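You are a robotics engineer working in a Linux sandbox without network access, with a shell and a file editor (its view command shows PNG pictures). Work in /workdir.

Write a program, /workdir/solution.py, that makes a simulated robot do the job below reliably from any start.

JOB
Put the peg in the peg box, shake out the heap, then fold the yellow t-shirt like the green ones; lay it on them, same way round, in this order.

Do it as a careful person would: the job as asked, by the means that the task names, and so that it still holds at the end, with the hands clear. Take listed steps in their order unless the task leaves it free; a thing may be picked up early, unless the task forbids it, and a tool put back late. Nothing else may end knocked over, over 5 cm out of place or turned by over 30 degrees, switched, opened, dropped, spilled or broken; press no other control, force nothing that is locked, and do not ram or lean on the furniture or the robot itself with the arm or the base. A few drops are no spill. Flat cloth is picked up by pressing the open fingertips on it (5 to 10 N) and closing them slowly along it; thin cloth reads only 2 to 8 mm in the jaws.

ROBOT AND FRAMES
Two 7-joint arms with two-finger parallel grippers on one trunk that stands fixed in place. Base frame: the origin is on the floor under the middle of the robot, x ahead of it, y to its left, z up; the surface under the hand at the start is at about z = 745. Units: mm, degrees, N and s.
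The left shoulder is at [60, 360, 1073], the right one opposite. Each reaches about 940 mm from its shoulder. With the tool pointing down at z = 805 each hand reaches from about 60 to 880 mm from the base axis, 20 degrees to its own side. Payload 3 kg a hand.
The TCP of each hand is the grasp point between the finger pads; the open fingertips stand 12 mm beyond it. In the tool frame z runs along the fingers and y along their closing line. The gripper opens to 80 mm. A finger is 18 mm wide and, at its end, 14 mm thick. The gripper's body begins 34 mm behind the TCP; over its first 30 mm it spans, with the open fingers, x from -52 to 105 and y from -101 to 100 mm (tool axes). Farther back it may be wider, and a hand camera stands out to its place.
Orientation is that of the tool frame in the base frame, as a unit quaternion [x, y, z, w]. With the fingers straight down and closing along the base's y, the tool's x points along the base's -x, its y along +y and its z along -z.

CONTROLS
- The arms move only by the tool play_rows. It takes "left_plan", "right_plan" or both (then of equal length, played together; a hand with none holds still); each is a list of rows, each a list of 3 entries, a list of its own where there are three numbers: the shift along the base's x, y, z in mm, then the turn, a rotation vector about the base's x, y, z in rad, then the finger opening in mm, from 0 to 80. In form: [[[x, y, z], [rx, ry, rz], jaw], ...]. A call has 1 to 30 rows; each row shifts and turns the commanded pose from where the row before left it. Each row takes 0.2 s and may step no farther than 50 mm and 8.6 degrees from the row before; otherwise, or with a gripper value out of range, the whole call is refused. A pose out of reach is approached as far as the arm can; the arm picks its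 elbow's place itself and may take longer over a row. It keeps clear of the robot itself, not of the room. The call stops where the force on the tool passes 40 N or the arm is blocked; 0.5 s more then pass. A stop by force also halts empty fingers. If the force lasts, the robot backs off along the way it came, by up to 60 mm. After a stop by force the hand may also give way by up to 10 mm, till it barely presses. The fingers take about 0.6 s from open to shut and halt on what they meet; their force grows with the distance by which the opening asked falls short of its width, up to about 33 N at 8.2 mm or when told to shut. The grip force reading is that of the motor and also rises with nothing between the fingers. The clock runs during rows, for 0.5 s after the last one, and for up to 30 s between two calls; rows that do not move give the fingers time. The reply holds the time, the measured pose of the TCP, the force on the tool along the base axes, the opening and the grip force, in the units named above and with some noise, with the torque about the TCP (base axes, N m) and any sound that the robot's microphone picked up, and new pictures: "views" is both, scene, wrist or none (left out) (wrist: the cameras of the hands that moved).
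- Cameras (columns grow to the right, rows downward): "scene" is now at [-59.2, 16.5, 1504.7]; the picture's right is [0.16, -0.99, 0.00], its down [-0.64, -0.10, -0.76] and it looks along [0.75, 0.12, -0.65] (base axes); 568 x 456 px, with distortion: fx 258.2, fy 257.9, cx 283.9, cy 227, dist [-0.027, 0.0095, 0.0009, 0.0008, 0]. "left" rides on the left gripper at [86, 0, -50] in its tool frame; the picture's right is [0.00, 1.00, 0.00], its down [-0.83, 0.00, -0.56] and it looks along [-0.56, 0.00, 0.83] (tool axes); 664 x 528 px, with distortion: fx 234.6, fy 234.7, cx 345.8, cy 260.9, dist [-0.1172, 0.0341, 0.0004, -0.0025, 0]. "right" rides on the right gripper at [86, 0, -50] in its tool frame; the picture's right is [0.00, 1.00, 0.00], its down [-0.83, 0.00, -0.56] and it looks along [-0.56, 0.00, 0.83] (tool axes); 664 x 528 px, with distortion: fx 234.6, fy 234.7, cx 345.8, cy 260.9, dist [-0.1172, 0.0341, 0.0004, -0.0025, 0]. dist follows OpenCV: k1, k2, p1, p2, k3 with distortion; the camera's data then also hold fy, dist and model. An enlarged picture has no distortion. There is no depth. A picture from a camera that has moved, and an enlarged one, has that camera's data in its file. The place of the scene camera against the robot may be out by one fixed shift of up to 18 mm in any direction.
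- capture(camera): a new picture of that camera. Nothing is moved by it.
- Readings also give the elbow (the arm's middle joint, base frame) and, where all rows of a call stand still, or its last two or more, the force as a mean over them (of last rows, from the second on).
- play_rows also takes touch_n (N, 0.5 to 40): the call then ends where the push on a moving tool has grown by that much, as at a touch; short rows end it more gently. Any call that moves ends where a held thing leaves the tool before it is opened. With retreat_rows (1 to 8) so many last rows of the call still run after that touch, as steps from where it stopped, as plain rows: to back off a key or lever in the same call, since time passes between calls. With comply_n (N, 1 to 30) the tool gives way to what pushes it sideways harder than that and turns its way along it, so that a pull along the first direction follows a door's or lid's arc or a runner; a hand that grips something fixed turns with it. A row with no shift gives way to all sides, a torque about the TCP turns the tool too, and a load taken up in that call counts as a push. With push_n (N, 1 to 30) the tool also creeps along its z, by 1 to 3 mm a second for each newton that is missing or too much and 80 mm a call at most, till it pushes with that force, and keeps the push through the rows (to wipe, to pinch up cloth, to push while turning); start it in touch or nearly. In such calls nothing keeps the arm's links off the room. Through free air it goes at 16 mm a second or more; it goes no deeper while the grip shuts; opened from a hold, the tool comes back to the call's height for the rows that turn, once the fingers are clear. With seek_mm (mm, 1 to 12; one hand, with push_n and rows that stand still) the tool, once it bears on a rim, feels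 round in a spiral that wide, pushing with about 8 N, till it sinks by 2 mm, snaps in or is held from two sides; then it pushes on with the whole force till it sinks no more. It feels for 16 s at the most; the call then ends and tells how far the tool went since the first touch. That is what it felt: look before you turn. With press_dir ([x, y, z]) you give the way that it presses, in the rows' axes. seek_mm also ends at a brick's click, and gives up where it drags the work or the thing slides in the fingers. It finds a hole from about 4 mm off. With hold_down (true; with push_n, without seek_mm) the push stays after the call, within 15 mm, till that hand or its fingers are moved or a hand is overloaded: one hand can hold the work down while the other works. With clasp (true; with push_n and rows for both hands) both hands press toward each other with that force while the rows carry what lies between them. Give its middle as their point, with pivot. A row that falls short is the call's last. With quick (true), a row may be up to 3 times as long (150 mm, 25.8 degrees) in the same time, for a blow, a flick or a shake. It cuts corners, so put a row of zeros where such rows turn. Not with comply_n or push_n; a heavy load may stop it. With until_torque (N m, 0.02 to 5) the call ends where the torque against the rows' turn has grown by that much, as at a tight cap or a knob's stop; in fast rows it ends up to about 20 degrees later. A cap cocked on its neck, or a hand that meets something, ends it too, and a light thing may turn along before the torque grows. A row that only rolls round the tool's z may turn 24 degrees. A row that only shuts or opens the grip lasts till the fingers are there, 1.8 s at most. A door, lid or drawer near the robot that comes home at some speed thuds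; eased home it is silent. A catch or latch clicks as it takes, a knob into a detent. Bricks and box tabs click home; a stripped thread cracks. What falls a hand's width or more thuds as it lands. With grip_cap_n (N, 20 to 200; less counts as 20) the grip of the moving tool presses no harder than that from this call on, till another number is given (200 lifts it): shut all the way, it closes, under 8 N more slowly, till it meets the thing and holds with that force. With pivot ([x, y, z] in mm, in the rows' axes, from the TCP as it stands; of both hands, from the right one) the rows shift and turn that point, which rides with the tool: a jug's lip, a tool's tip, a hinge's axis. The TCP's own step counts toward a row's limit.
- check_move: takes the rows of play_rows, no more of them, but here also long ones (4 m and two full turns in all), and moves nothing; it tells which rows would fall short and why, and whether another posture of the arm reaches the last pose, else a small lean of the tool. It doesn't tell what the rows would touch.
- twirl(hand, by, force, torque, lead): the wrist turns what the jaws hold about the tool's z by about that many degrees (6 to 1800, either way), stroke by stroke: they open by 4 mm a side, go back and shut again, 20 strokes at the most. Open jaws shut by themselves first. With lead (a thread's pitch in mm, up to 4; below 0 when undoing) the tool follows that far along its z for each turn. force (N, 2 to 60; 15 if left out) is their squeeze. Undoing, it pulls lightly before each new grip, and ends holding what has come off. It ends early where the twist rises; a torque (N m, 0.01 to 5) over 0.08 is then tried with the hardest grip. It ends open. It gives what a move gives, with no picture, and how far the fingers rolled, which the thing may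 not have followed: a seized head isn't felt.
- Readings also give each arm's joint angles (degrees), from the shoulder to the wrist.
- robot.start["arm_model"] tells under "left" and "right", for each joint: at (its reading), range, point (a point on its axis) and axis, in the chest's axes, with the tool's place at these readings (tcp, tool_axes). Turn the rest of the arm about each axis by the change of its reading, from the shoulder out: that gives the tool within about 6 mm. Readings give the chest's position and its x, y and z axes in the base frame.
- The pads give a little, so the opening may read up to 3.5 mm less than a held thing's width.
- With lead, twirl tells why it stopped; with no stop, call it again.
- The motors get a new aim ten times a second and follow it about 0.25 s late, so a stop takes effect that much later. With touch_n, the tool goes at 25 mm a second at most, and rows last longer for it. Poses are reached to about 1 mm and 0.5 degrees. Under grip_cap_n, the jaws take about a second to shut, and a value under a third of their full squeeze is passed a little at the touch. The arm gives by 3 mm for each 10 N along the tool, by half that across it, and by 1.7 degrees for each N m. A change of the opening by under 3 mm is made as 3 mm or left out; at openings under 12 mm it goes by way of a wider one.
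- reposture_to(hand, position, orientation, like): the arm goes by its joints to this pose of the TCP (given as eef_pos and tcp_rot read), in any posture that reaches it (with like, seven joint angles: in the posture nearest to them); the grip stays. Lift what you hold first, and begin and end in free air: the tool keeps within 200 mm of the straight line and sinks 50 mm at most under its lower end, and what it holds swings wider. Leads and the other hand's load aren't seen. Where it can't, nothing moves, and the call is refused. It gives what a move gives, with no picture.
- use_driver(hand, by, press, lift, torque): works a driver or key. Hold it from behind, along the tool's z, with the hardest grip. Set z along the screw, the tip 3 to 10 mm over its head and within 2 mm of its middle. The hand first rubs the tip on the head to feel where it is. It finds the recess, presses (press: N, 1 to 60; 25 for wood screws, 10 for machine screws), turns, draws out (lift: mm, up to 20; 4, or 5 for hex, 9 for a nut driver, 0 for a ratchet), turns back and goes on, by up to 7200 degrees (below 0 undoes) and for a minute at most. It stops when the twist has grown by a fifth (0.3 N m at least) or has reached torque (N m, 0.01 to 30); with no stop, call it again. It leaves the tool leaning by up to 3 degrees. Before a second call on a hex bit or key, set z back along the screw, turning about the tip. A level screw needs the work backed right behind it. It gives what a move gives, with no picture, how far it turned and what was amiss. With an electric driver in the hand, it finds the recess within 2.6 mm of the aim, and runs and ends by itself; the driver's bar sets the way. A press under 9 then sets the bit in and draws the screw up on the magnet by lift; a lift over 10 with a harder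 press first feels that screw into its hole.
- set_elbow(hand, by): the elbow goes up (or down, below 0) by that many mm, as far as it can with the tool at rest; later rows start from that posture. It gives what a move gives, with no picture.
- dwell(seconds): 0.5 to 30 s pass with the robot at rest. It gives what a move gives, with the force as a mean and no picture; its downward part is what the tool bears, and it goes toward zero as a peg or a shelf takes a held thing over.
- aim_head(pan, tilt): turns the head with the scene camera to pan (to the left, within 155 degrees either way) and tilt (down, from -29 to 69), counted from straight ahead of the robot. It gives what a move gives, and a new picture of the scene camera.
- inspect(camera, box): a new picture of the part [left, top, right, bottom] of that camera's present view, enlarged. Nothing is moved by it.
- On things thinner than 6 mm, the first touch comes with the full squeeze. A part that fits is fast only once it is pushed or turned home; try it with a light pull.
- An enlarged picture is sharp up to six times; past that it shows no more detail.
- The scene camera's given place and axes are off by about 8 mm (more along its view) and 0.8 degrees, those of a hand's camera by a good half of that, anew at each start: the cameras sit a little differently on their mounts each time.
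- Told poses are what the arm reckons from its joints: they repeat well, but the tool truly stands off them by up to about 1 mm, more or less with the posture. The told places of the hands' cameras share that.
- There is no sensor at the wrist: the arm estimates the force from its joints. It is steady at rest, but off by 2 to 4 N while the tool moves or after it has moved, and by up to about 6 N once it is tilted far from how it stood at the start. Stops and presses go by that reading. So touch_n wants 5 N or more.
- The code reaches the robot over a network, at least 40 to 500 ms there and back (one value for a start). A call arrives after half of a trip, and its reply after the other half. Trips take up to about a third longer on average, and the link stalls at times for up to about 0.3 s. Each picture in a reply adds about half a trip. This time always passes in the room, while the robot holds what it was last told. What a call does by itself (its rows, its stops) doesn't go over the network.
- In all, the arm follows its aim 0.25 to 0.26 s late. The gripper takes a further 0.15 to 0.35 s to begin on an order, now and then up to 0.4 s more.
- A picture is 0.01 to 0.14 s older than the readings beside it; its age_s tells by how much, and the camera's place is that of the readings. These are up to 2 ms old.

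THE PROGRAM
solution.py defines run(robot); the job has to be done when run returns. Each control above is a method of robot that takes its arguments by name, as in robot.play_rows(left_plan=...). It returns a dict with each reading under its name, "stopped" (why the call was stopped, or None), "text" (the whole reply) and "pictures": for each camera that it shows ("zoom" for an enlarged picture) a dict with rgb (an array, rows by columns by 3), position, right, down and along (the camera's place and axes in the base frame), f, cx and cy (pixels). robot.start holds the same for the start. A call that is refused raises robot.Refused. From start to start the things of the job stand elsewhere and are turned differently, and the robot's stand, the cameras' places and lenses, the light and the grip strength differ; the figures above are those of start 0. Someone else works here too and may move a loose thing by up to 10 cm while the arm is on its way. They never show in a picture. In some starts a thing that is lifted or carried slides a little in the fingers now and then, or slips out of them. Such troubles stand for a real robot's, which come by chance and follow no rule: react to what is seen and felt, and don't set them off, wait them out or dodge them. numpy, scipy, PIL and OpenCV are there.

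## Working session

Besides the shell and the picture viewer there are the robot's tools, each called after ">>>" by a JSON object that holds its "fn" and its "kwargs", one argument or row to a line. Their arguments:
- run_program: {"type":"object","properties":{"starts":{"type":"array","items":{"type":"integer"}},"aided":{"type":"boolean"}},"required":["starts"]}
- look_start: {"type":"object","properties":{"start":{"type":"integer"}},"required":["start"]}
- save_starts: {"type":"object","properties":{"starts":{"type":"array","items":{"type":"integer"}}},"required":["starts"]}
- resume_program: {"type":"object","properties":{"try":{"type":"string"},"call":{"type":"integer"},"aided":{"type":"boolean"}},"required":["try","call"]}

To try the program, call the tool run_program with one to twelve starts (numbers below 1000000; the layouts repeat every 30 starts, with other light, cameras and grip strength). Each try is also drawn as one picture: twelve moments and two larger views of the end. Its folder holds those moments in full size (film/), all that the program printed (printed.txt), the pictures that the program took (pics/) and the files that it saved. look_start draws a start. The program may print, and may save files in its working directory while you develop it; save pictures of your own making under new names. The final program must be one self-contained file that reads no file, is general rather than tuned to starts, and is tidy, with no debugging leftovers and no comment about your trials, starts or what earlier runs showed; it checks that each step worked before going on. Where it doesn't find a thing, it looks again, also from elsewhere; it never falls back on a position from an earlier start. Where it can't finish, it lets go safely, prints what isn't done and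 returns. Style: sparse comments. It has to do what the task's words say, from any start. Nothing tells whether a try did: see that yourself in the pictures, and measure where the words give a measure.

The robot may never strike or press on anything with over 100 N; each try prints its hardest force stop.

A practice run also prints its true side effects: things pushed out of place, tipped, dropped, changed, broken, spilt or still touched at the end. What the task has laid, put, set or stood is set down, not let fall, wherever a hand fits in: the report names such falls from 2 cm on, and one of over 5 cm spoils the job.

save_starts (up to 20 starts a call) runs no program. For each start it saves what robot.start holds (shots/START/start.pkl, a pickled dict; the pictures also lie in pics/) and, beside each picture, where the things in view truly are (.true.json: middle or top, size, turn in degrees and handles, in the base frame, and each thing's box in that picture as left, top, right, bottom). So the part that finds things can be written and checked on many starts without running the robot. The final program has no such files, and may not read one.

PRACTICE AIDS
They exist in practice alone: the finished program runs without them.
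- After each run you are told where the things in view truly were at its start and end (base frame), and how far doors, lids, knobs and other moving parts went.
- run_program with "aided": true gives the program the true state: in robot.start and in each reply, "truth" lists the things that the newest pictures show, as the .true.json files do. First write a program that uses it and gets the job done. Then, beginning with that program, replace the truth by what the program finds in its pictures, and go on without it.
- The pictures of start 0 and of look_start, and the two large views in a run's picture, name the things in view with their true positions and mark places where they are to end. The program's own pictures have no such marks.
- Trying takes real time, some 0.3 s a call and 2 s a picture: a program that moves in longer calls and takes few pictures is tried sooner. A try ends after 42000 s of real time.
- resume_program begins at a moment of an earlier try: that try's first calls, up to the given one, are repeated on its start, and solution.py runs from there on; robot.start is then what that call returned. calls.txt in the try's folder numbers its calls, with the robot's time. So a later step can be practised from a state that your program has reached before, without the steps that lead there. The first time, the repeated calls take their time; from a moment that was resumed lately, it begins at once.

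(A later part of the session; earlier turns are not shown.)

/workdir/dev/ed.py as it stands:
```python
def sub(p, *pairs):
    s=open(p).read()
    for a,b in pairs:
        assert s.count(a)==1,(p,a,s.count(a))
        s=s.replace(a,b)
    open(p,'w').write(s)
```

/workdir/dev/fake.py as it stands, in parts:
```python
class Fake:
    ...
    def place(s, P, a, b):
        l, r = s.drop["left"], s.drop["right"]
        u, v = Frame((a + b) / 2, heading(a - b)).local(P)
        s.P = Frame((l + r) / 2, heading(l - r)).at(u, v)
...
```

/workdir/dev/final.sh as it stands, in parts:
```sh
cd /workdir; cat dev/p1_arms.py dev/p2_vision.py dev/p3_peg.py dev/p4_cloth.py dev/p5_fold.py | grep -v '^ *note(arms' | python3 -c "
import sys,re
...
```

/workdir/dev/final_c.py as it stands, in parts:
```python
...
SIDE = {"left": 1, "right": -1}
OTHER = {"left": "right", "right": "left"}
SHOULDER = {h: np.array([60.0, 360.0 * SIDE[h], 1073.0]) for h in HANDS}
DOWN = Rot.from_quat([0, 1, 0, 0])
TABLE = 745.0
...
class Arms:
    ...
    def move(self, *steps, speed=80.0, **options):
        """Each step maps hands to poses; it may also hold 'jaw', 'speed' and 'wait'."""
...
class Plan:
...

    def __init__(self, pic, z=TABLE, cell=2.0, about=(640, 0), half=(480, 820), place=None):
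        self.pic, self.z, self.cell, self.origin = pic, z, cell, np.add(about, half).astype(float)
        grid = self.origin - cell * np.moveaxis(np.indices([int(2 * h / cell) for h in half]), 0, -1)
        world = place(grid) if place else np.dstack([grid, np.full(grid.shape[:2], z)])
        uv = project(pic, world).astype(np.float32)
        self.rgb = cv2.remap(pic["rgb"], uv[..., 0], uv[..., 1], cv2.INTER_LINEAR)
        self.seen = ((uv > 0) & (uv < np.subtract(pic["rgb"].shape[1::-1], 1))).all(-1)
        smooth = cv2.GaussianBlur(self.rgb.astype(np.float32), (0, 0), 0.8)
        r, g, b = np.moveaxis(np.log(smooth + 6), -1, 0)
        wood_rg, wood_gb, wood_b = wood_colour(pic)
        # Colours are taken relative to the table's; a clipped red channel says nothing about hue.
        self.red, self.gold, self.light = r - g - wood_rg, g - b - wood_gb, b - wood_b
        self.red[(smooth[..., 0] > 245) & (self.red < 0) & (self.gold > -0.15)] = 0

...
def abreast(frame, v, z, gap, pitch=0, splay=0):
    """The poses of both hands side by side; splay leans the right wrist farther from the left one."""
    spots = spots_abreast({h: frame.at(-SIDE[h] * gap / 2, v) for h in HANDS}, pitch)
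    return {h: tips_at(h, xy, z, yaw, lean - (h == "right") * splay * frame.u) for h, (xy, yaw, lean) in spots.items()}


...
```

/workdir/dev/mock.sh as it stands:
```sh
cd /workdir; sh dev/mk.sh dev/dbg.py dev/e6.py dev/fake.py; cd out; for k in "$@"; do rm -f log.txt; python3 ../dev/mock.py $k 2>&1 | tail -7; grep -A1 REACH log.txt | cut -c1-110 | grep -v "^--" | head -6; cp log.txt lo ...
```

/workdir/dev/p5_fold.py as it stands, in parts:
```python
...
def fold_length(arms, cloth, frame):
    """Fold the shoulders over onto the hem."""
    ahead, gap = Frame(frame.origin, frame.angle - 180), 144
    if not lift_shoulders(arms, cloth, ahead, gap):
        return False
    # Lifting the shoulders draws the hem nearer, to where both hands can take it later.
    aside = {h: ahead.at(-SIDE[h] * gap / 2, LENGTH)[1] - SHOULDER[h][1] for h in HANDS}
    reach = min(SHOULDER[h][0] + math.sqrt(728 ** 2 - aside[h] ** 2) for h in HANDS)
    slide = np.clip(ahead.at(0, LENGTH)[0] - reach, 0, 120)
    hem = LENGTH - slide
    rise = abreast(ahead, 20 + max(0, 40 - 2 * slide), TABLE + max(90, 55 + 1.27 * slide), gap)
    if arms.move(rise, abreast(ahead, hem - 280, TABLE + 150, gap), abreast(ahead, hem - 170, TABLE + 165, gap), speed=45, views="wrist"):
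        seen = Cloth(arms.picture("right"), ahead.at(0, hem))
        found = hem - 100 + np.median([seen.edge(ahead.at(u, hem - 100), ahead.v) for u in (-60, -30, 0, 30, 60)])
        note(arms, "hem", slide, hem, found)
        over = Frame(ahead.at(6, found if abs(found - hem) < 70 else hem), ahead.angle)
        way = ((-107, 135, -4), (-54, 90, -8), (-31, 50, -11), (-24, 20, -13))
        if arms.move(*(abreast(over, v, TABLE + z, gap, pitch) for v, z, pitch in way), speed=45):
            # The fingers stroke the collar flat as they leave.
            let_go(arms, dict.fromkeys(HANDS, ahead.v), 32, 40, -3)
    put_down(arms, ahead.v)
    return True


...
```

```bash
cd /workdir && PYTHONPATH=dev python3 - <<'E'
from ed import sub
sub('dev/p1_arms.py',('OTHER = {"left": "right", "right": "left"}\n',''))
sub('dev/p2_vision.py',('self.pic, self.z, self.cell, self.origin = pic, z, cell, np.add(about, half).astype(float)','self.cell, self.origin = cell, np.add(about, half).astype(float)'),
(', half=(480, 820), place=None):',', half=(480, 820)):'),
('world = place(grid) if place else np.dstack','world = np.dstack'))
sub('dev/p5_fold.py',
('''    if arms.move(rise, abreast(ahead, hem - 280, TABLE + 150, gap), abreast(ahead, hem - 170, TABLE + 165, gap), speed=45, views="wrist"):
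''','''    onward = abreast(ahead, hem - 280, TABLE + 150, gap), abreast(ahead, hem - 170, TABLE + 165, gap)
    if arms.move(rise, *onward, speed=45, views="wrist"):
'''))
E
grep -n "place=\|\.pic\b\|plan\.z\|OTHER" dev/p[1-5]_[a-z]*.py | grep -v p4_old; sh dev/mock.sh 0 | head -2 | cut -c1-150; sh dev/final.sh; cp solution.py dev/final_c.py; awk 'length>130' solution.py | cut -c1-60; sed -n '/^def carry/,$p' solution.py
```

```text
Not done: fold the t-shirt, lay it on the green ones (the t-shirt won't lie flat).
END 0 1206.2
1071 solution.py
41182ac47b66471cf0f94da5c567e90d  solution.py
def carry(arms, area, packet, there):
    """Take the folded shirt by its collar end, let it hang, and lay it down from its fold on, with its middle there."""
    here, gap = packet.frame, 140
    lines = {h: here.at(-SIDE[h] * gap / 2, 0) for h in HANDS}
    # The grip must reach the hem, which lies hidden under the shoulders; the far fingers stand on the table.
    edge = np.mean([packet.cloth.edge(lines[h], here.v) for h in HANDS])
    grip = np.clip(0.43 * LENGTH - packet.length / 2, edge - 35, edge - 20)
    opening = round(2 * (edge - grip)) + 10
    if not pinch(arms, spots_abreast({h: lines[h] + grip * here.v for h in HANDS}, -10, area), opening, 2):
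        put_down(arms, opening=opening)
        return False
    gap += 4
    drop, end = grip + packet.length / 2 - 16, grip - 3
    low, top = arms.floor(here.origin), arms.floor(there.origin)
    hanging = abreast(here, grip - 130, PILE_TOP + drop + 60, gap)
    if arms.move(abreast(here, grip - 20, low + 90, gap), abreast(here, grip - 110, low + drop + 10, gap), hanging, speed=45):
        arc = ((1.05, 1.0), (0.75, 0.85), (0.45, 0.6), (0.2, 0.3), (0.07, 0.1), (0, 0))
        way = [(end - drop - 10, PILE_TOP + drop + 50)] * 2 + [(end - back * drop, top + 12 + up * drop) for back, up in arc]
        for splay in (4, 9, 14):
            laid = arms.move(*(abreast(there, v, z, gap, splay=splay) for v, z in way), speed=45)
            if laid or not all(map(arms.holds, HANDS)):
                break
        if min(arms.pose(h)[2] for h in HANDS) > top + 80:
            arms.move(hanging, speed=45)
    put_down(arms, there.v, opening)
    return True


def stack(arms, area, cloth, pile):
    """Lay the folded shirt on the pile. Gives its outline, and whether it lies there neatly."""
    packet = Packet(cloth)
    home = packet.frame
    for _ in range(5):
        if not is_neat(packet, pile):
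            break
        pile = view_pile(arms, pile.centre)
        if carry(arms, area, packet, pile.frame()):
            first = [{h: arms.raised(h, PILE_TOP + 120) for h in HANDS}]
            pic = arms.look("left", pile.centre, 400, first=first, also={"right": rest("right"), "jaw": dict.fromkeys(HANDS, 80)})
            cloth = Cloth(pic, pile.centre, PILE_TOP + 10)
            if cloth.area > 8000:
                packet = Packet(cloth)
                u, v = pile.frame().local(cloth.pts)
                beyond = np.r_[u.max(), -u.min(), v.max(), -v.min()] - np.repeat([pile.width, pile.length], 2) / 2
                bare = pile.covers(cloth.plan.points(ndi.binary_opening(cloth.plan.green())), 110).sum() * cloth.plan.cell ** 2
                if is_neat(packet, pile) and np.abs(beyond - 2).max() < 21 and bare < 7000:
                    return cloth, True
                arms.tidy()
                if pile.covers(packet.frame.origin, 60) and not (is_neat(packet, pile) and carry(arms, area, packet, home)):
                    break
        cloth = view_cloth(arms, home.origin, TABLE + 10)
        packet = Packet(cloth)
    return cloth, False


def do_job(arms, todo):
    pics = {camera: arms.picture(camera) for camera in (*HANDS, "scene")}
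    box = find_box(pics["left"]) or find_box(pics["scene"])
    box = stow_peg(arms, box.centre if box else arms.pose("left")[:2])
    arms.obstacles["box"] = box, BOX_TOP
    todo.pop(0)

    pile = find_pile(arms.picture("left")) or find_pile(pics["scene"])
    pile = view_pile(arms, pile.centre if pile else box.centre)
    area = Area(table_corner(arms.picture("left"), pics["scene"])[0], table_corner(pics["right"], pics["scene"])[1], box, pile)
    heap = Cloth(arms.picture("right"), area.middle + (120, -80), TABLE + 40)
    for _ in range(4):
        heap = view_cloth(arms, heap.pts.mean(0) if heap.area > 5000 else area.middle, TABLE + 25, 380)
        if open_heap(arms, area, heap):
            break
    cloth = view_cloth(arms, area.middle)
    for _ in range(4):
        cloth, frame = flatten(arms, area, cloth)
        del todo[:-2]
        cloth, folded = fold(arms, area, cloth, frame, pile)
        if folded:
            cloth, stacked = stack(arms, area, cloth, pile)
            if stacked:
                todo.clear()
                return
    raise Stuck("the t-shirt doesn't come out neat")


def run(robot):
    arms = Arms(robot)
    todo = ["put the peg in its box", "shake out the heap", "fold the t-shirt", "lay it on the green ones"]
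    try:
        do_job(arms, todo)
    except (Stuck, robot.Refused) as reason:
        put_down(arms)
        print(f"Not done: {', '.join(todo)} ({reason}).")
```

>>> {"fn": "run_program", "kwargs": {
  "starts": [482,489,494,496,498,502,503,505,506,507,508,509]
}}

```text
start 482: the program ran to its end; ended at 216 s after 68 calls; force stops 0; side effects: none; picture: runs/036_start482/film.png
truly, at the start (base frame, mm): peg middle [652.0, 407.0, 763.0], turned 66.0 degrees; peg pot top [635.0, 267.0, 759.0], turned -90.0 degrees; yellow t-shirt middle [779.0, -361.0, 777.0], its own corners (two of the hem, then the upper outer ends) [[701.0, -372.0, 746.0], [772.0, -358.0, 746.0], [837.0, -456.0, 746.0], [718.0, -289.0, 746.0]], the middle of its top edge [865.0, -377.0, 750.0], 21% lying open; peg box middle [635.0, 267.0, 777.0], turned -90.0 degrees; folded green t-shirt middle [370.0, 368.0, 776.0], turned -87.0 degrees; small board middle [635.0, 315.0, 750.0], turned -90.0 degrees; folded green t-shirt middle [381.0, 374.0, 755.0], turned -90.0 degrees
truly, at the end (base frame, mm): peg middle [638.0, 268.0, 767.0], turned 48.0 degrees; peg pot top [636.0, 267.0, 759.0], turned -90.0 degrees; yellow t-shirt middle [364.0, 373.0, 799.0], its own corners (two of the hem, then the upper outer ends) [[433.0, 400.0, 801.0], [447.0, 338.0, 795.0], [363.0, 270.0, 796.0], [390.0, 368.0, 799.0]], the middle of its top edge [470.0, 371.0, 789.0], 27% lying open; folded green t-shirt middle [370.0, 368.0, 776.0], turned -87.0 degrees; folded green t-shirt middle [381.0, 374.0, 755.0], turned -90.0 degrees; peg box middle [636.0, 267.0, 777.0], turned -90.0 degrees; small board middle [635.0, 315.0, 750.0], turned -90.0 degrees

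start 489: the program ran to its end; ended at 252 s after 69 calls; force stops 0; side effects: none; picture: runs/036_start489/film.png
truly, at the start (base frame, mm): peg middle [650.0, 216.0, 763.0], turned 91.0 degrees; peg pot top [635.0, 67.0, 759.0], turned -90.0 degrees; yellow t-shirt middle [673.0, -548.0, 777.0], its own corners (two of the hem, then the upper outer ends) [[595.0, -563.0, 746.0], [666.0, -546.0, 746.0], [735.0, -640.0, 746.0], [608.0, -479.0, 746.0]], the middle of its top edge [759.0, -560.0, 750.0], 21% lying open; folded green t-shirt middle [407.0, 143.0, 776.0], turned -92.0 degrees; folded green t-shirt middle [417.0, 144.0, 755.0], turned -95.0 degrees; peg box middle [635.0, 67.0, 777.0], turned -90.0 degrees; small board middle [635.0, 115.0, 750.0], turned -90.0 degrees
truly, at the end (base frame, mm): peg middle [636.0, 70.0, 767.0], turned 49.0 degrees; peg pot top [635.0, 67.0, 759.0], turned -90.0 degrees; yellow t-shirt middle [399.0, 144.0, 799.0], its own corners (two of the hem, then the upper outer ends) [[491.0, 163.0, 800.0], [489.0, 110.0, 797.0], [415.0, 83.0, 796.0], [418.0, 103.0, 805.0]], the middle of its top edge [505.0, 138.0, 788.0], 27% lying open; folded green t-shirt middle [407.0, 144.0, 776.0], turned -92.0 degrees; folded green t-shirt middle [417.0, 144.0, 755.0], turned -95.0 degrees; peg box middle [635.0, 67.0, 777.0], turned -90.0 degrees; small board middle [635.0, 115.0, 750.0], turned -90.0 degrees

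start 494: the program ran to its end; ended at 254 s after 70 calls; force stops 0; side effects: none; picture: runs/036_start494/film.png
truly, at the start (base frame, mm): peg middle [597.0, 519.0, 763.0], turned 123.0 degrees; peg pot top [631.0, 367.0, 759.0], turned -90.0 degrees; yellow t-shirt middle [765.0, -211.0, 777.0], its own corners (two of the hem, then the upper outer ends) [[686.0, -208.0, 746.0], [759.0, -207.0, 746.0], [804.0, -314.0, 746.0], [718.0, -129.0, 746.0]], the middle of its top edge [846.0, -242.0, 750.0], 21% lying open; peg box middle [631.0, 367.0, 777.0], turned -90.0 degrees; small board middle [631.0, 415.0, 750.0], turned -90.0 degrees; folded green t-shirt middle [393.0, 455.0, 776.0], turned -88.0 degrees; folded green t-shirt middle [403.0, 460.0, 755.0], turned -90.0 degrees
truly, at the end (base frame, mm): peg middle [629.0, 372.0, 767.0], turned 132.0 degrees; peg pot top [632.0, 367.0, 759.0], turned -90.0 degrees; yellow t-shirt middle [385.0, 455.0, 799.0], its own corners (two of the hem, then the upper outer ends) [[474.0, 486.0, 800.0], [466.0, 426.0, 797.0], [383.0, 377.0, 800.0], [400.0, 451.0, 804.0]], the middle of its top edge [487.0, 443.0, 788.0], 26% lying open; folded green t-shirt middle [393.0, 455.0, 776.0], turned -88.0 degrees; folded green t-shirt middle [403.0, 460.0, 755.0], turned -90.0 degrees; peg box middle [632.0, 367.0, 777.0], turned -90.0 degrees; small board middle [631.0, 415.0, 750.0], turned -90.0 degrees

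start 496: the program ran to its end; ended at 237 s after 67 calls; force stops 0; side effects: none; picture: runs/036_start496/film.png
truly, at the start (base frame, mm): peg middle [635.0, 385.0, 763.0], turned -15.0 degrees; peg pot top [635.0, 267.0, 759.0], turned -90.0 degrees; yellow t-shirt middle [713.0, -329.0, 777.0], its own corners (two of the hem, then the upper outer ends) [[634.0, -333.0, 746.0], [706.0, -326.0, 746.0], [762.0, -429.0, 746.0], [659.0, -252.0, 746.0]], the middle of its top edge [797.0, -353.0, 750.0], 21% lying open; peg box middle [635.0, 267.0, 777.0], turned -90.0 degrees; folded green t-shirt middle [407.0, 366.0, 776.0], turned -94.0 degrees; small board middle [635.0, 315.0, 750.0], turned -90.0 degrees; folded green t-shirt middle [417.0, 365.0, 755.0], turned -97.0 degrees
truly, at the end (base frame, mm): peg middle [636.0, 266.0, 767.0], turned -46.0 degrees; peg pot top [635.0, 267.0, 759.0], turned -90.0 degrees; yellow t-shirt middle [396.0, 362.0, 799.0], its own corners (two of the hem, then the upper outer ends) [[480.0, 399.0, 795.0], [481.0, 329.0, 797.0], [399.0, 276.0, 801.0], [396.0, 343.0, 804.0]], the middle of its top edge [504.0, 347.0, 797.0], 26% lying open; folded green t-shirt middle [407.0, 366.0, 776.0], turned -94.0 degrees; folded green t-shirt middle [417.0, 365.0, 755.0], turned -97.0 degrees; peg box middle [635.0, 267.0, 777.0], turned -90.0 degrees; small board middle [635.0, 315.0, 750.0], turned -90.0 degrees

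start 498: the program ran to its end; ended at 391 s after 94 calls; force stops 0; side effects: none; picture: runs/036_start498/film.png
truly, at the start (base frame, mm): peg middle [622.0, 431.0, 763.0], turned 41.0 degrees; peg pot top [635.0, 317.0, 759.0], turned -90.0 degrees; yellow t-shirt middle [786.0, -316.0, 777.0], its own corners (two of the hem, then the upper outer ends) [[710.0, -338.0, 746.0], [779.0, -314.0, 746.0], [856.0, -401.0, 746.0], [715.0, -253.0, 746.0]], the middle of its top edge [873.0, -319.0, 750.0], 20% lying open; peg box middle [635.0, 317.0, 777.0], turned -90.0 degrees; folded green t-shirt middle [401.0, 395.0, 776.0], turned -84.0 degrees; small board middle [635.0, 365.0, 750.0], turned -90.0 degrees; folded green t-shirt middle [413.0, 403.0, 755.0], turned -87.0 degrees
truly, at the end (base frame, mm): peg middle [635.0, 321.0, 767.0], turned -48.0 degrees; peg pot top [635.0, 317.0, 759.0], turned -90.0 degrees; yellow t-shirt middle [393.0, 397.0, 799.0], its own corners (two of the hem, then the upper outer ends) [[476.0, 430.0, 797.0], [490.0, 382.0, 798.0], [420.0, 337.0, 797.0], [424.0, 396.0, 791.0]], the middle of its top edge [494.0, 393.0, 789.0], 26% lying open; folded green t-shirt middle [401.0, 395.0, 776.0], turned -84.0 degrees; folded green t-shirt middle [413.0, 403.0, 755.0], turned -87.0 degrees; peg box middle [635.0, 317.0, 777.0], turned -90.0 degrees; small board middle [635.0, 365.0, 750.0], turned -90.0 degrees

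start 502: the program ran to its end; ended at 231 s after 68 calls; force stops 0; side effects: none; picture: runs/036_start502/film.png
truly, at the start (base frame, mm): peg middle [589.0, 440.0, 760.0], turned -103.0 degrees; peg pot top [678.0, 298.0, 759.0], turned 80.0 degrees; yellow t-shirt middle [692.0, -325.0, 777.0], its own corners (two of the hem, then the upper outer ends) [[613.0, -332.0, 746.0], [685.0, -322.0, 746.0], [744.0, -423.0, 746.0], [634.0, -250.0, 746.0]], the middle of its top edge [776.0, -345.0, 750.0], 21% lying open; peg box middle [678.0, 298.0, 777.0], turned 80.0 degrees; small board middle [639.0, 314.0, 750.0], turned -86.0 degrees; folded green t-shirt middle [397.0, 352.0, 776.0], turned -82.0 degrees; folded green t-shirt middle [408.0, 362.0, 755.0], turned -85.0 degrees; red-checked towel middle [770.0, 536.0, 771.0], its own corners [[755.0, 516.0, 746.0], [872.0, 499.0, 752.0], [746.0, 493.0, 794.0], [638.0, 504.0, 754.0]], 16% lying open
truly, at the end (base frame, mm): peg middle [680.0, 293.0, 767.0], turned -52.0 degrees; peg pot top [678.0, 299.0, 759.0], turned 80.0 degrees; yellow t-shirt middle [402.0, 351.0, 799.0], its own corners (two of the hem, then the upper outer ends) [[473.0, 385.0, 799.0], [502.0, 323.0, 796.0], [419.0, 314.0, 796.0], [416.0, 315.0, 804.0]], the middle of its top edge [505.0, 359.0, 789.0], 27% lying open; folded green t-shirt middle [397.0, 352.0, 776.0], turned -82.0 degrees; folded green t-shirt middle [409.0, 362.0, 755.0], turned -85.0 degrees; small board middle [639.0, 314.0, 750.0], turned -86.0 degrees; peg box middle [678.0, 299.0, 777.0], turned 80.0 degrees

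start 503: the program ran to its end; ended at 231 s after 66 calls; force stops 0; side effects: none; picture: runs/036_start503/film.png
truly, at the start (base frame, mm): peg middle [639.0, 327.0, 763.0], turned 60.0 degrees; peg pot top [749.0, 287.0, 759.0], turned -15.0 degrees; yellow t-shirt middle [784.0, -382.0, 777.0], its own corners (two of the hem, then the upper outer ends) [[705.0, -391.0, 746.0], [777.0, -379.0, 746.0], [838.0, -478.0, 746.0], [724.0, -308.0, 746.0]], the middle of its top edge [869.0, -400.0, 750.0], 20% lying open; folded green t-shirt middle [443.0, 293.0, 776.0], turned -85.0 degrees; folded green t-shirt middle [455.0, 301.0, 755.0], turned -87.0 degrees; small board middle [685.0, 265.0, 750.0], turned -90.0 degrees; peg box middle [749.0, 287.0, 777.0], turned -15.0 degrees
truly, at the end (base frame, mm): peg middle [749.0, 289.0, 767.0], turned 124.0 degrees; peg pot top [749.0, 287.0, 759.0], turned -15.0 degrees; yellow t-shirt middle [433.0, 293.0, 799.0], its own corners (two of the hem, then the upper outer ends) [[517.0, 319.0, 802.0], [521.0, 274.0, 797.0], [451.0, 228.0, 796.0], [457.0, 260.0, 805.0]], the middle of its top edge [532.0, 302.0, 788.0], 25% lying open; folded green t-shirt middle [443.0, 293.0, 776.0], turned -85.0 degrees; folded green t-shirt middle [455.0, 301.0, 755.0], turned -87.0 degrees; small board middle [685.0, 265.0, 750.0], turned -90.0 degrees; peg box middle [749.0, 287.0, 777.0], turned -15.0 degrees

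start 505: the program ran to its end; ended at 257 s after 68 calls; force stops 0; side effects: none; picture: runs/036_start505/film.png
truly, at the start (base frame, mm): peg middle [662.0, 220.0, 763.0], turned -169.0 degrees; peg pot top [685.0, 117.0, 759.0], turned -90.0 degrees; yellow t-shirt middle [797.0, -488.0, 777.0], its own corners (two of the hem, then the upper outer ends) [[724.0, -518.0, 746.0], [789.0, -487.0, 746.0], [876.0, -565.0, 746.0], [720.0, -433.0, 746.0]], the middle of its top edge [884.0, -482.0, 750.0], 21% lying open; folded green t-shirt middle [455.0, 183.0, 776.0], turned -92.0 degrees; folded green t-shirt middle [465.0, 184.0, 755.0], turned -95.0 degrees; peg box middle [685.0, 117.0, 777.0], turned -90.0 degrees; small board middle [685.0, 165.0, 750.0], turned -90.0 degrees
truly, at the end (base frame, mm): peg middle [685.0, 121.0, 767.0], turned 131.0 degrees; peg pot top [685.0, 117.0, 759.0], turned -90.0 degrees; yellow t-shirt middle [449.0, 184.0, 799.0], its own corners (two of the hem, then the upper outer ends) [[539.0, 218.0, 798.0], [542.0, 154.0, 796.0], [474.0, 130.0, 796.0], [470.0, 142.0, 807.0]], the middle of its top edge [561.0, 181.0, 788.0], 27% lying open; folded green t-shirt middle [455.0, 183.0, 776.0], turned -92.0 degrees; folded green t-shirt middle [465.0, 184.0, 755.0], turned -95.0 degrees; peg box middle [685.0, 117.0, 777.0], turned -90.0 degrees; small board middle [685.0, 165.0, 750.0], turned -90.0 degrees

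start 506: the program ran to its end; ended at 941 s after 268 calls; force stops 0; side effects: none; picture: runs/036_start506/film.png
truly, at the start (base frame, mm): peg middle [703.0, 455.0, 759.0], turned 129.0 degrees; peg pot top [753.0, 268.0, 759.0], turned -89.0 degrees; yellow t-shirt middle [814.0, -335.0, 777.0], its own corners (two of the hem, then the upper outer ends) [[736.0, -349.0, 746.0], [807.0, -332.0, 746.0], [874.0, -428.0, 746.0], [751.0, -265.0, 746.0]], the middle of its top edge [900.0, -348.0, 750.0], 20% lying open; folded green t-shirt middle [497.0, 334.0, 776.0], turned -94.0 degrees; folded green t-shirt middle [507.0, 333.0, 755.0], turned -96.0 degrees; peg box middle [753.0, 268.0, 777.0], turned -89.0 degrees; small board middle [752.0, 316.0, 750.0], turned -89.0 degrees
truly, at the end (base frame, mm): peg middle [749.0, 270.0, 767.0], turned 136.0 degrees; peg pot top [752.0, 268.0, 759.0], turned -89.0 degrees; yellow t-shirt middle [488.0, 338.0, 799.0], its own corners (two of the hem, then the upper outer ends) [[579.0, 364.0, 798.0], [588.0, 280.0, 791.0], [519.0, 315.0, 791.0], [495.0, 299.0, 799.0]], the middle of its top edge [596.0, 340.0, 790.0], 26% lying open; folded green t-shirt middle [497.0, 334.0, 776.0], turned -94.0 degrees; folded green t-shirt middle [507.0, 333.0, 755.0], turned -96.0 degrees; peg box middle [752.0, 268.0, 777.0], turned -89.0 degrees; small board middle [752.0, 316.0, 750.0], turned -89.0 degrees

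start 507: the program ran to its end; ended at 249 s after 67 calls; force stops 0; side effects: none; picture: runs/036_start507/film.png
truly, at the start (base frame, mm): peg middle [696.0, 324.0, 763.0], turned -65.0 degrees; peg pot top [751.0, 169.0, 759.0], turned -87.0 degrees; yellow t-shirt middle [830.0, -441.0, 777.0], its own corners (two of the hem, then the upper outer ends) [[752.0, -457.0, 746.0], [823.0, -439.0, 746.0], [893.0, -532.0, 746.0], [764.0, -373.0, 746.0]], the middle of its top edge [916.0, -451.0, 750.0], 21% lying open; peg box middle [751.0, 169.0, 777.0], turned -87.0 degrees; folded green t-shirt middle [509.0, 277.0, 776.0], turned -85.0 degrees; small board middle [749.0, 217.0, 750.0], turned -87.0 degrees; folded green t-shirt middle [521.0, 284.0, 755.0], turned -88.0 degrees
truly, at the end (base frame, mm): peg middle [751.0, 169.0, 767.0], turned -47.0 degrees; peg pot top [751.0, 169.0, 759.0], turned -87.0 degrees; yellow t-shirt middle [501.0, 278.0, 799.0], its own corners (two of the hem, then the upper outer ends) [[590.0, 327.0, 796.0], [594.0, 248.0, 797.0], [523.0, 233.0, 795.0], [517.0, 240.0, 809.0]], the middle of its top edge [612.0, 291.0, 788.0], 28% lying open; folded green t-shirt middle [509.0, 277.0, 776.0], turned -86.0 degrees; folded green t-shirt middle [521.0, 284.0, 755.0], turned -88.0 degrees; peg box middle [751.0, 169.0, 777.0], turned -87.0 degrees; small board middle [749.0, 217.0, 750.0], turned -87.0 degrees

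start 508: the program ran to its end; ended at 293 s after 82 calls; force stops 1, the hardest at 40 N; side effects: none; picture: runs/036_start508/film.png
truly, at the start (base frame, mm): peg middle [593.0, 355.0, 759.0], turned 93.0 degrees; peg pot top [635.0, 167.0, 759.0], turned -90.0 degrees; yellow t-shirt middle [807.0, -450.0, 777.0], its own corners (two of the hem, then the upper outer ends) [[729.0, -436.0, 746.0], [801.0, -445.0, 746.0], [832.0, -557.0, 746.0], [771.0, -362.0, 746.0]], the middle of its top edge [883.0, -491.0, 750.0], 20% lying open; peg box middle [635.0, 167.0, 777.0], turned -90.0 degrees; small board middle [635.0, 215.0, 750.0], turned -90.0 degrees; folded green t-shirt middle [398.0, 294.0, 776.0], turned -103.0 degrees; folded green t-shirt middle [408.0, 293.0, 755.0], turned -106.0 degrees
truly, at the end (base frame, mm): peg middle [634.0, 170.0, 767.0], turned 132.0 degrees; peg pot top [635.0, 167.0, 759.0], turned -90.0 degrees; yellow t-shirt middle [393.0, 296.0, 800.0], its own corners (two of the hem, then the upper outer ends) [[493.0, 311.0, 797.0], [459.0, 246.0, 810.0], [343.0, 210.0, 794.0], [402.0, 286.0, 802.0]], the middle of its top edge [485.0, 247.0, 788.0], 26% lying open; folded green t-shirt middle [398.0, 294.0, 776.0], turned -103.0 degrees; folded green t-shirt middle [408.0, 293.0, 755.0], turned -106.0 degrees; peg box middle [635.0, 167.0, 777.0], turned -90.0 degrees; small board middle [635.0, 215.0, 750.0], turned -90.0 degrees

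start 509: the program ran to its end; ended at 248 s after 69 calls; force stops 0; side effects: none; picture: runs/036_start509/film.png
truly, at the start (base frame, mm): peg middle [603.0, 392.0, 760.0], turned 109.0 degrees; peg pot top [710.0, 327.0, 758.0], turned 119.0 degrees; yellow t-shirt middle [721.0, -379.0, 777.0], its own corners (two of the hem, then the upper outer ends) [[645.0, -356.0, 746.0], [716.0, -373.0, 746.0], [733.0, -489.0, 746.0], [696.0, -288.0, 746.0]], the middle of its top edge [792.0, -429.0, 750.0], 20% lying open; folded green t-shirt middle [401.0, 297.0, 776.0], turned -77.0 degrees; small board middle [648.0, 267.0, 750.0], turned -82.0 degrees; folded green t-shirt middle [411.0, 310.0, 755.0], turned -79.0 degrees; peg box middle [713.0, 327.0, 776.0], turned 119.0 degrees
truly, at the end (base frame, mm): peg middle [719.0, 327.0, 765.0], turned 77.0 degrees; peg pot top [711.0, 328.0, 758.0], turned 119.0 degrees; yellow t-shirt middle [397.0, 288.0, 799.0], its own corners (two of the hem, then the upper outer ends) [[477.0, 338.0, 802.0], [480.0, 281.0, 809.0], [415.0, 226.0, 797.0], [424.0, 247.0, 806.0]], the middle of its top edge [491.0, 306.0, 792.0], 25% lying open; folded green t-shirt middle [401.0, 297.0, 776.0], turned -77.0 degrees; folded green t-shirt middle [411.0, 310.0, 755.0], turned -79.0 degrees; small board middle [648.0, 267.0, 750.0], turned -82.0 degrees; peg box middle [714.0, 329.0, 776.0], turned 119.0 degrees
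```

```bash
cd /workdir; md5sum solution.py dev/final_c.py; ls runs | tail -14; for d in runs/036_*; do echo "== $d"; cat $d/printed.txt | tail -5; done; cat dev/t18.py; cat dev/v4.py
```

```text
41182ac47b66471cf0f94da5c567e90d  solution.py
41182ac47b66471cf0f94da5c567e90d  dev/final_c.py
035_start477
035_start478
036_start482
036_start489
036_start494
036_start496
036_start498
036_start502
036_start503
036_start505
036_start506
036_start507
036_start508
036_start509
== runs/036_start482
== runs/036_start489
== runs/036_start494
== runs/036_start496
== runs/036_start498
== runs/036_start502
== runs/036_start503
== runs/036_start505
== runs/036_start506
== runs/036_start507
== runs/036_start508
== runs/036_start509
import sys,glob,re,ast; sys.path.insert(0,'/workdir/dev')
from pv import *
from base import *
def desc(k):
    c=k.cloth; f=k.frame; w,l=k.width/2,k.length/2
    gaps=-c.depth(f.at(np.array([-w,w,-w,w]),np.array([-l,-l,l-22,l-22])))
    return f"{k.width:.0f}x{k.length:.0f} s{k.stray:.0f} gaps{np.round(gaps).astype(int).tolist()} fill{c.area/k.width/k.length:.3f}"
for r in sys.argv[1:]:
  for d in sorted(glob.glob(f'runs/{r}_*')):
    Z=lambda f:json.load(open(f.replace('.png','.json')))['position'][2]
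    fl=[f for f in sorted(glob.glob(d+'/pics/*_left.png')) if abs(Z(f)-1145)<10]
    fr=[f for f in sorted(glob.glob(d+'/pics/*_right.png'))[1:] if abs(Z(f)-1215)<12]
    p=loadc(fr[-1]); a=Packet(Cloth(p,p['position'][:2],TABLE+10))
    pile=find_pile(loadc(fl[-2]))
    b=Packet(Cloth(loadc(fl[-1]),pile.centre,PILE_TOP+10))
    u,v=pile.frame().local(b.cloth.pts)
    beyond=np.r_[u.max(),-u.min(),v.max(),-v.min()]-np.repeat([pile.width,pile.length],2)/2
    print(d[5:].replace('_start','.'),desc(a),'|',desc(b),f'pile{pile.width:.0f}x{pile.length:.0f}',np.round(beyond).astype(int).tolist(),f'a{b.frame.angle-pile.frame().angle:.0f}',len(fr))
import sys,glob,re; sys.path.insert(0,'/workdir/dev')
from pv import *
ims=[]
for d in ([f'runs/{sys.argv[2]}_start{s}' for s in sys.argv[4:]] or sorted(glob.glob(f'runs/{sys.argv[2]}_*'))):
    F=[f for f in sorted(glob.glob(d+'/pics/*_left.png')) if abs(json.load(open(f.replace('.png','.json')))['position'][2]-1145)<10]
    if not F: continue
    px,py=load(F[-1])['position'][:2]
    ims.append(top(F[-1],(px-150,px+150),(py-140,py+140),z=790,cell=0.6))
c=int(sys.argv[3]); sheet(ims,sys.argv[1],c,min(466,1600//c))
```

```bash
cd /workdir; grep -n "class Packet" -A45 solution.py; python3 dev/v4.py out/a.png 036 4; grep -c . dev/base.py; grep -n "stray" dev/base.py | head
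```

```text
468:class Packet:
469-    """The folded shirt, collar away from the robot; its frame lies in its middle."""
470-
471-    def __init__(self, cloth):
472-        rect = Rect(cloth.pts, cloth.plan.cell)
473-        guess = Frame(rect.centre, nearest(heading(rect.axis), 0, 90))
474-        across, along = np.r_[-76:-51:8, 52:77:8], np.linspace(15, 160, 8)
475-
476-        def misfit(x):
477-            u, v = np.r_[across, [-x[3]] * 8, [x[3]] * 8], np.r_[np.zeros(8), along, along]
478-            return cloth.depth(Frame(x[:2], x[2]).at(u, v))
479-
480-        x = np.r_[guess.at(0, guess.local(cloth.pts)[1].min()), guess.angle, 92]
481-        x = least_squares(misfit, x, loss="soft_l1", f_scale=3, max_nfev=40).x
482-        crease = Frame(x[:2], x[2])
483-        u, v = crease.local(cloth.pts)
484-        self.cloth, self.width, self.length = cloth, 2 * x[3], v.max()
485-        self.frame = Frame(crease.at(0, self.length / 2), crease.angle)
486-        stray = max(np.abs(u).max() - x[3], -v.min())
487-        dent = -cloth.depth(crease.at(np.array([-x[3], x[3]]), np.zeros(2))).min()
488-        self.square = stray < 13.5 and dent < 18
489-        marks = blobs(cloth.mask & cloth.plan.white(), 400)
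490-        self.front_up = bool(marks) and dist(cloth.plan.points(marks[0]).mean(0), crease.at(0, 57)) < 24
491-
492-
493-def viewpoint(hand, xy, height, yaw):
494-    """The pose that puts the hand's camera that high over xy, with its clear field centred there."""
495-    pose = np.array([0, 0, 0, yaw, *(-17 * toward(yaw))], float)
496-    pose[:3] = np.array([xy[0], xy[1], TABLE + height]) - rotation(pose).apply([86, 0, -50])
497-    back = unit(SHOULDER[hand][:2] - pose[:2])
498-    while stretch_of(hand, pose) > 690:
499-        pose[:2] += back * height * 0.0175
500-        pose[4:] -= back
501-    return pose
502-
503-
504-def mount_error(pic, pose, opening):
505-    """How far a hand's camera sits from its told place (tool axes), going by the two black finger pads."""
506-    rot = rotation(pose)
507-    dark = -np.log(pic["rgb"].max(-1).astype(np.float32) + 10)
508-    box = np.array([[x, opening / 2 + y, z] for x in (-9, 9) for y in (0, 10) for z in (-5, 11)])
509-    pads, found = [], []
510-    for side in (1, -1):
511-        corners = pose[:3] + rot.apply(box * [1, side, 1])
512-        middle = project(pic, corners.mean(0))
513-        shape = np.zeros((81, 81), np.float32)
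409
488:        stray = max(np.abs(u).max() - x[3], -v.min())
490:        self.square = stray < 13.5 and dent < 18
```

View /workdir/out/a.png

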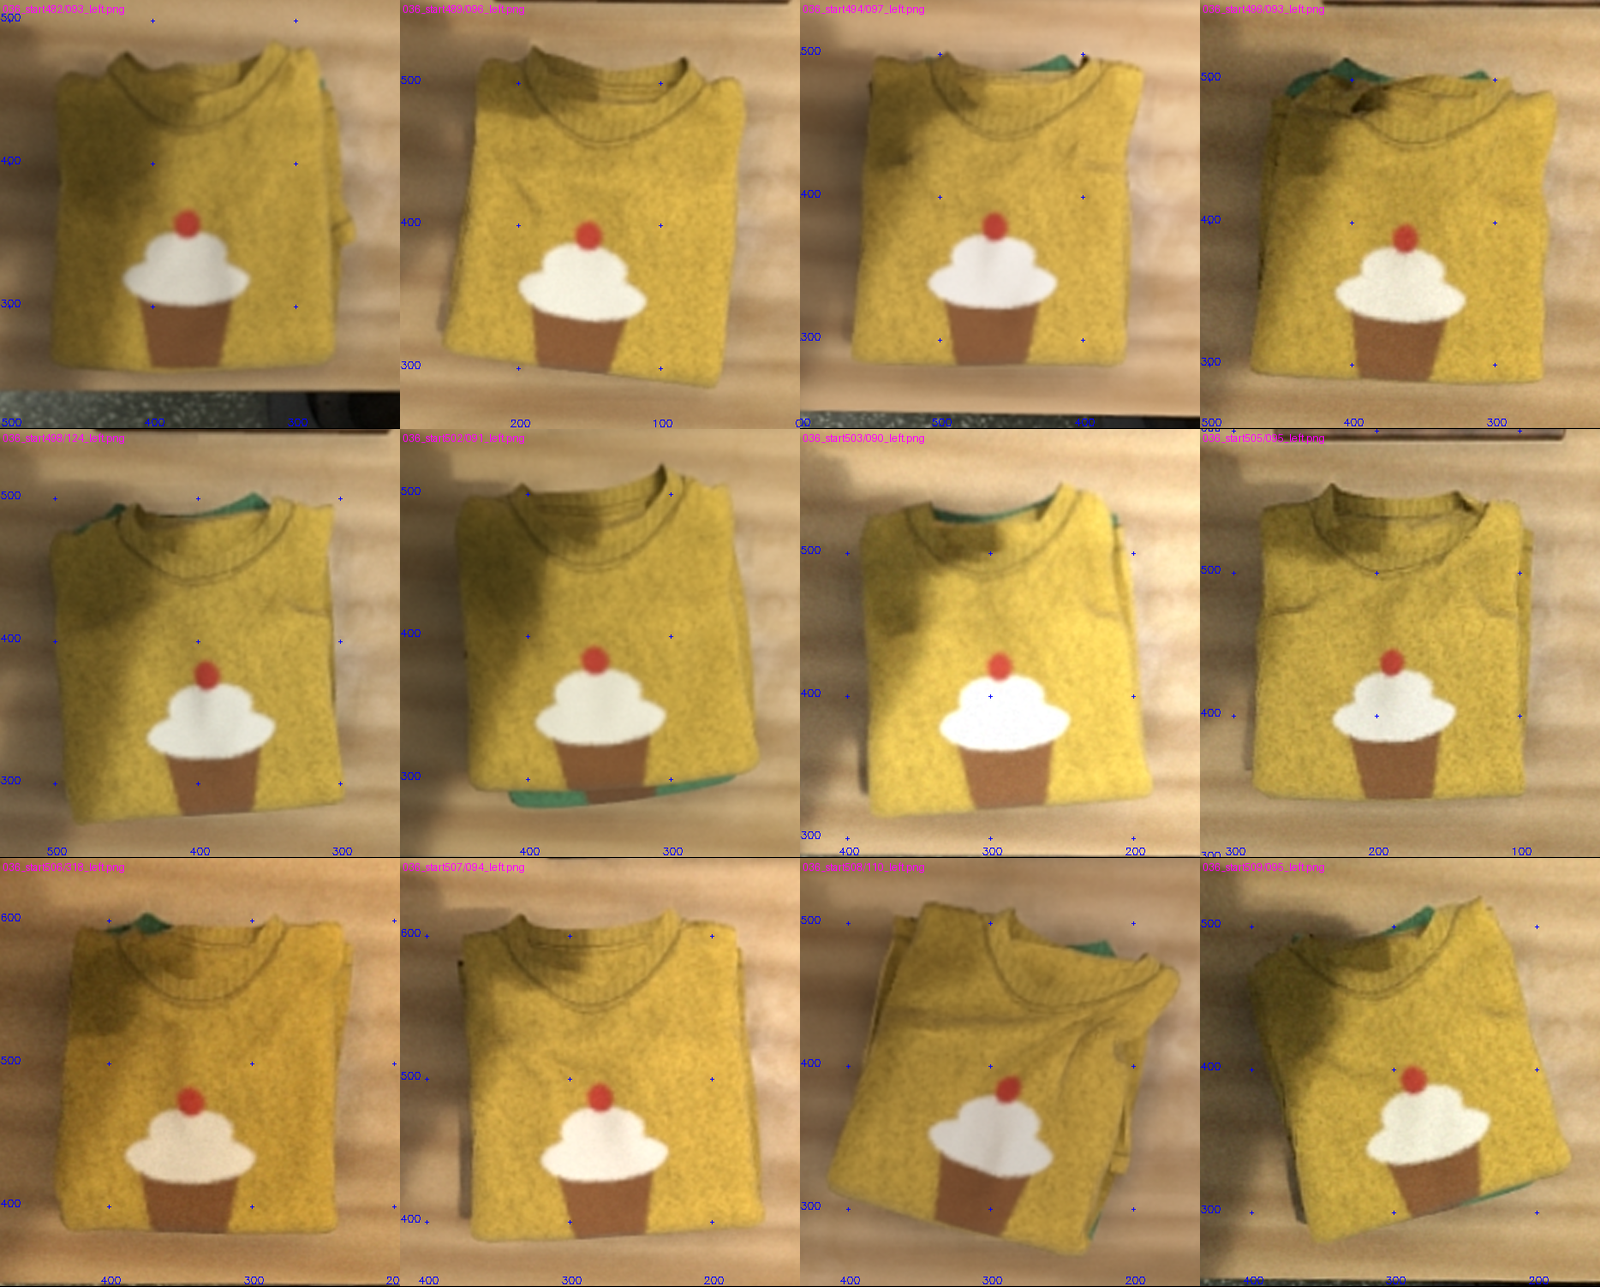

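```bash
cd /workdir; sed -i 's/ s{k.stray:.0f} / sq{int(k.square)} /' dev/t18.py; python3 dev/t18.py 036; grep -n -i "stop\|force" runs/036_start508/calls.txt | head; wc -l runs/036_start508/calls.txt; ls runs/036_start508; sed -n 1,5p runs/036_start508/calls.txt | cut -c1-300; cat dev/v10.py
```

```text
036.482 182x223 sq1 gaps[1, 11, 6, 8] fill0.900 | 190x217 sq1 gaps[2, 9, 5, 12] fill0.884 pile181x217 [7, 17, 3, -3] a-3 6
036.489 182x215 sq1 gaps[3, 5, 6, 0] fill0.919 | 185x216 sq1 gaps[3, 3, 1, 3] fill0.905 pile180x218 [6, 16, -1, 9] a-7 6
036.494 179x212 sq1 gaps[2, 8, 0, -4] fill0.931 | 183x210 sq1 gaps[1, 7, 5, -7] fill0.916 pile180x216 [8, 8, -4, -2] a-1 6
036.496 186x224 sq1 gaps[3, 5, 13, -1] fill0.891 | 193x204 sq1 gaps[2, 3, 5, -4] fill0.920 pile182x218 [10, 6, -10, 1] a2 6
036.498 180x220 sq1 gaps[3, 5, 1, -4] fill0.918 | 186x210 sq1 gaps[4, 3, 1, -5] fill0.912 pile181x217 [6, 10, -7, 2] a-1 10
036.502 187x217 sq1 gaps[2, 7, 4, 2] fill0.927 | 191x209 sq1 gaps[4, 4, 3, 4] fill0.910 pile182x218 [7, 11, 7, -13] a-3 6
036.503 178x220 sq1 gaps[0, 4, 5, 8] fill0.902 | 185x216 sq1 gaps[1, 2, 4, 10] fill0.882 pile181x218 [-1, 12, -1, -1] a-2 6
036.505 186x219 sq1 gaps[4, 5, 0, 4] fill0.916 | 188x215 sq1 gaps[4, 6, 0, 5] fill0.911 pile180x217 [2, 7, 2, -2] a1 6
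036.506 182x215 sq1 gaps[5, 8, 1, -4] fill0.923 | 186x211 sq1 gaps[5, 4, 4, -5] fill0.923 pile181x218 [3, 8, -4, 2] a1 25
036.507 190x217 sq1 gaps[2, 6, 3, 0] fill0.920 | 195x220 sq1 gaps[3, 2, 1, 6] fill0.912 pile182x218 [8, 9, 5, -2] a-0 6
036.508 181x216 sq1 gaps[4, 8, 3, -6] fill0.925 | 181x209 sq1 gaps[4, 7, 0, -8] fill0.909 pile181x219 [7, 9, -1, -6] a-2 7
036.509 180x221 sq1 gaps[3, 7, 6, 2] fill0.919 | 183x206 sq1 gaps[1, 4, 3, 2] fill0.900 pile181x219 [10, -3, -7, -4] a2 6
82 runs/036_start508/calls.txt
calls.txt
film
film.png
pics
printed.txt
solution.py
1 1.9 s play_rows
2 4.4 s play_rows
3 5.5 s play_rows
4 9.8 s play_rows
5 12.1 s play_rows
import sys,glob; sys.path.insert(0,'/workdir/dev')
from pv import *
# last 4 state views: flat, fold 1, fold 2, packet
ims=[]
for a in sys.argv[2:]:
    run,s=a.split(':'); d=f'runs/{run}_start{s}'
    F=[f for f in sorted(glob.glob(d+'/pics/*_right.png'))[1:] if abs(json.load(open(f.replace('.png','.json')))['position'][2]-1215)<12]
    for f in F[-4:]:
        y=int(load(f)['position'][1]); ims.append(top(f,(290,790),(y-270,y+270),cell=1.25))
sheet(ims,sys.argv[1],4,432)
```

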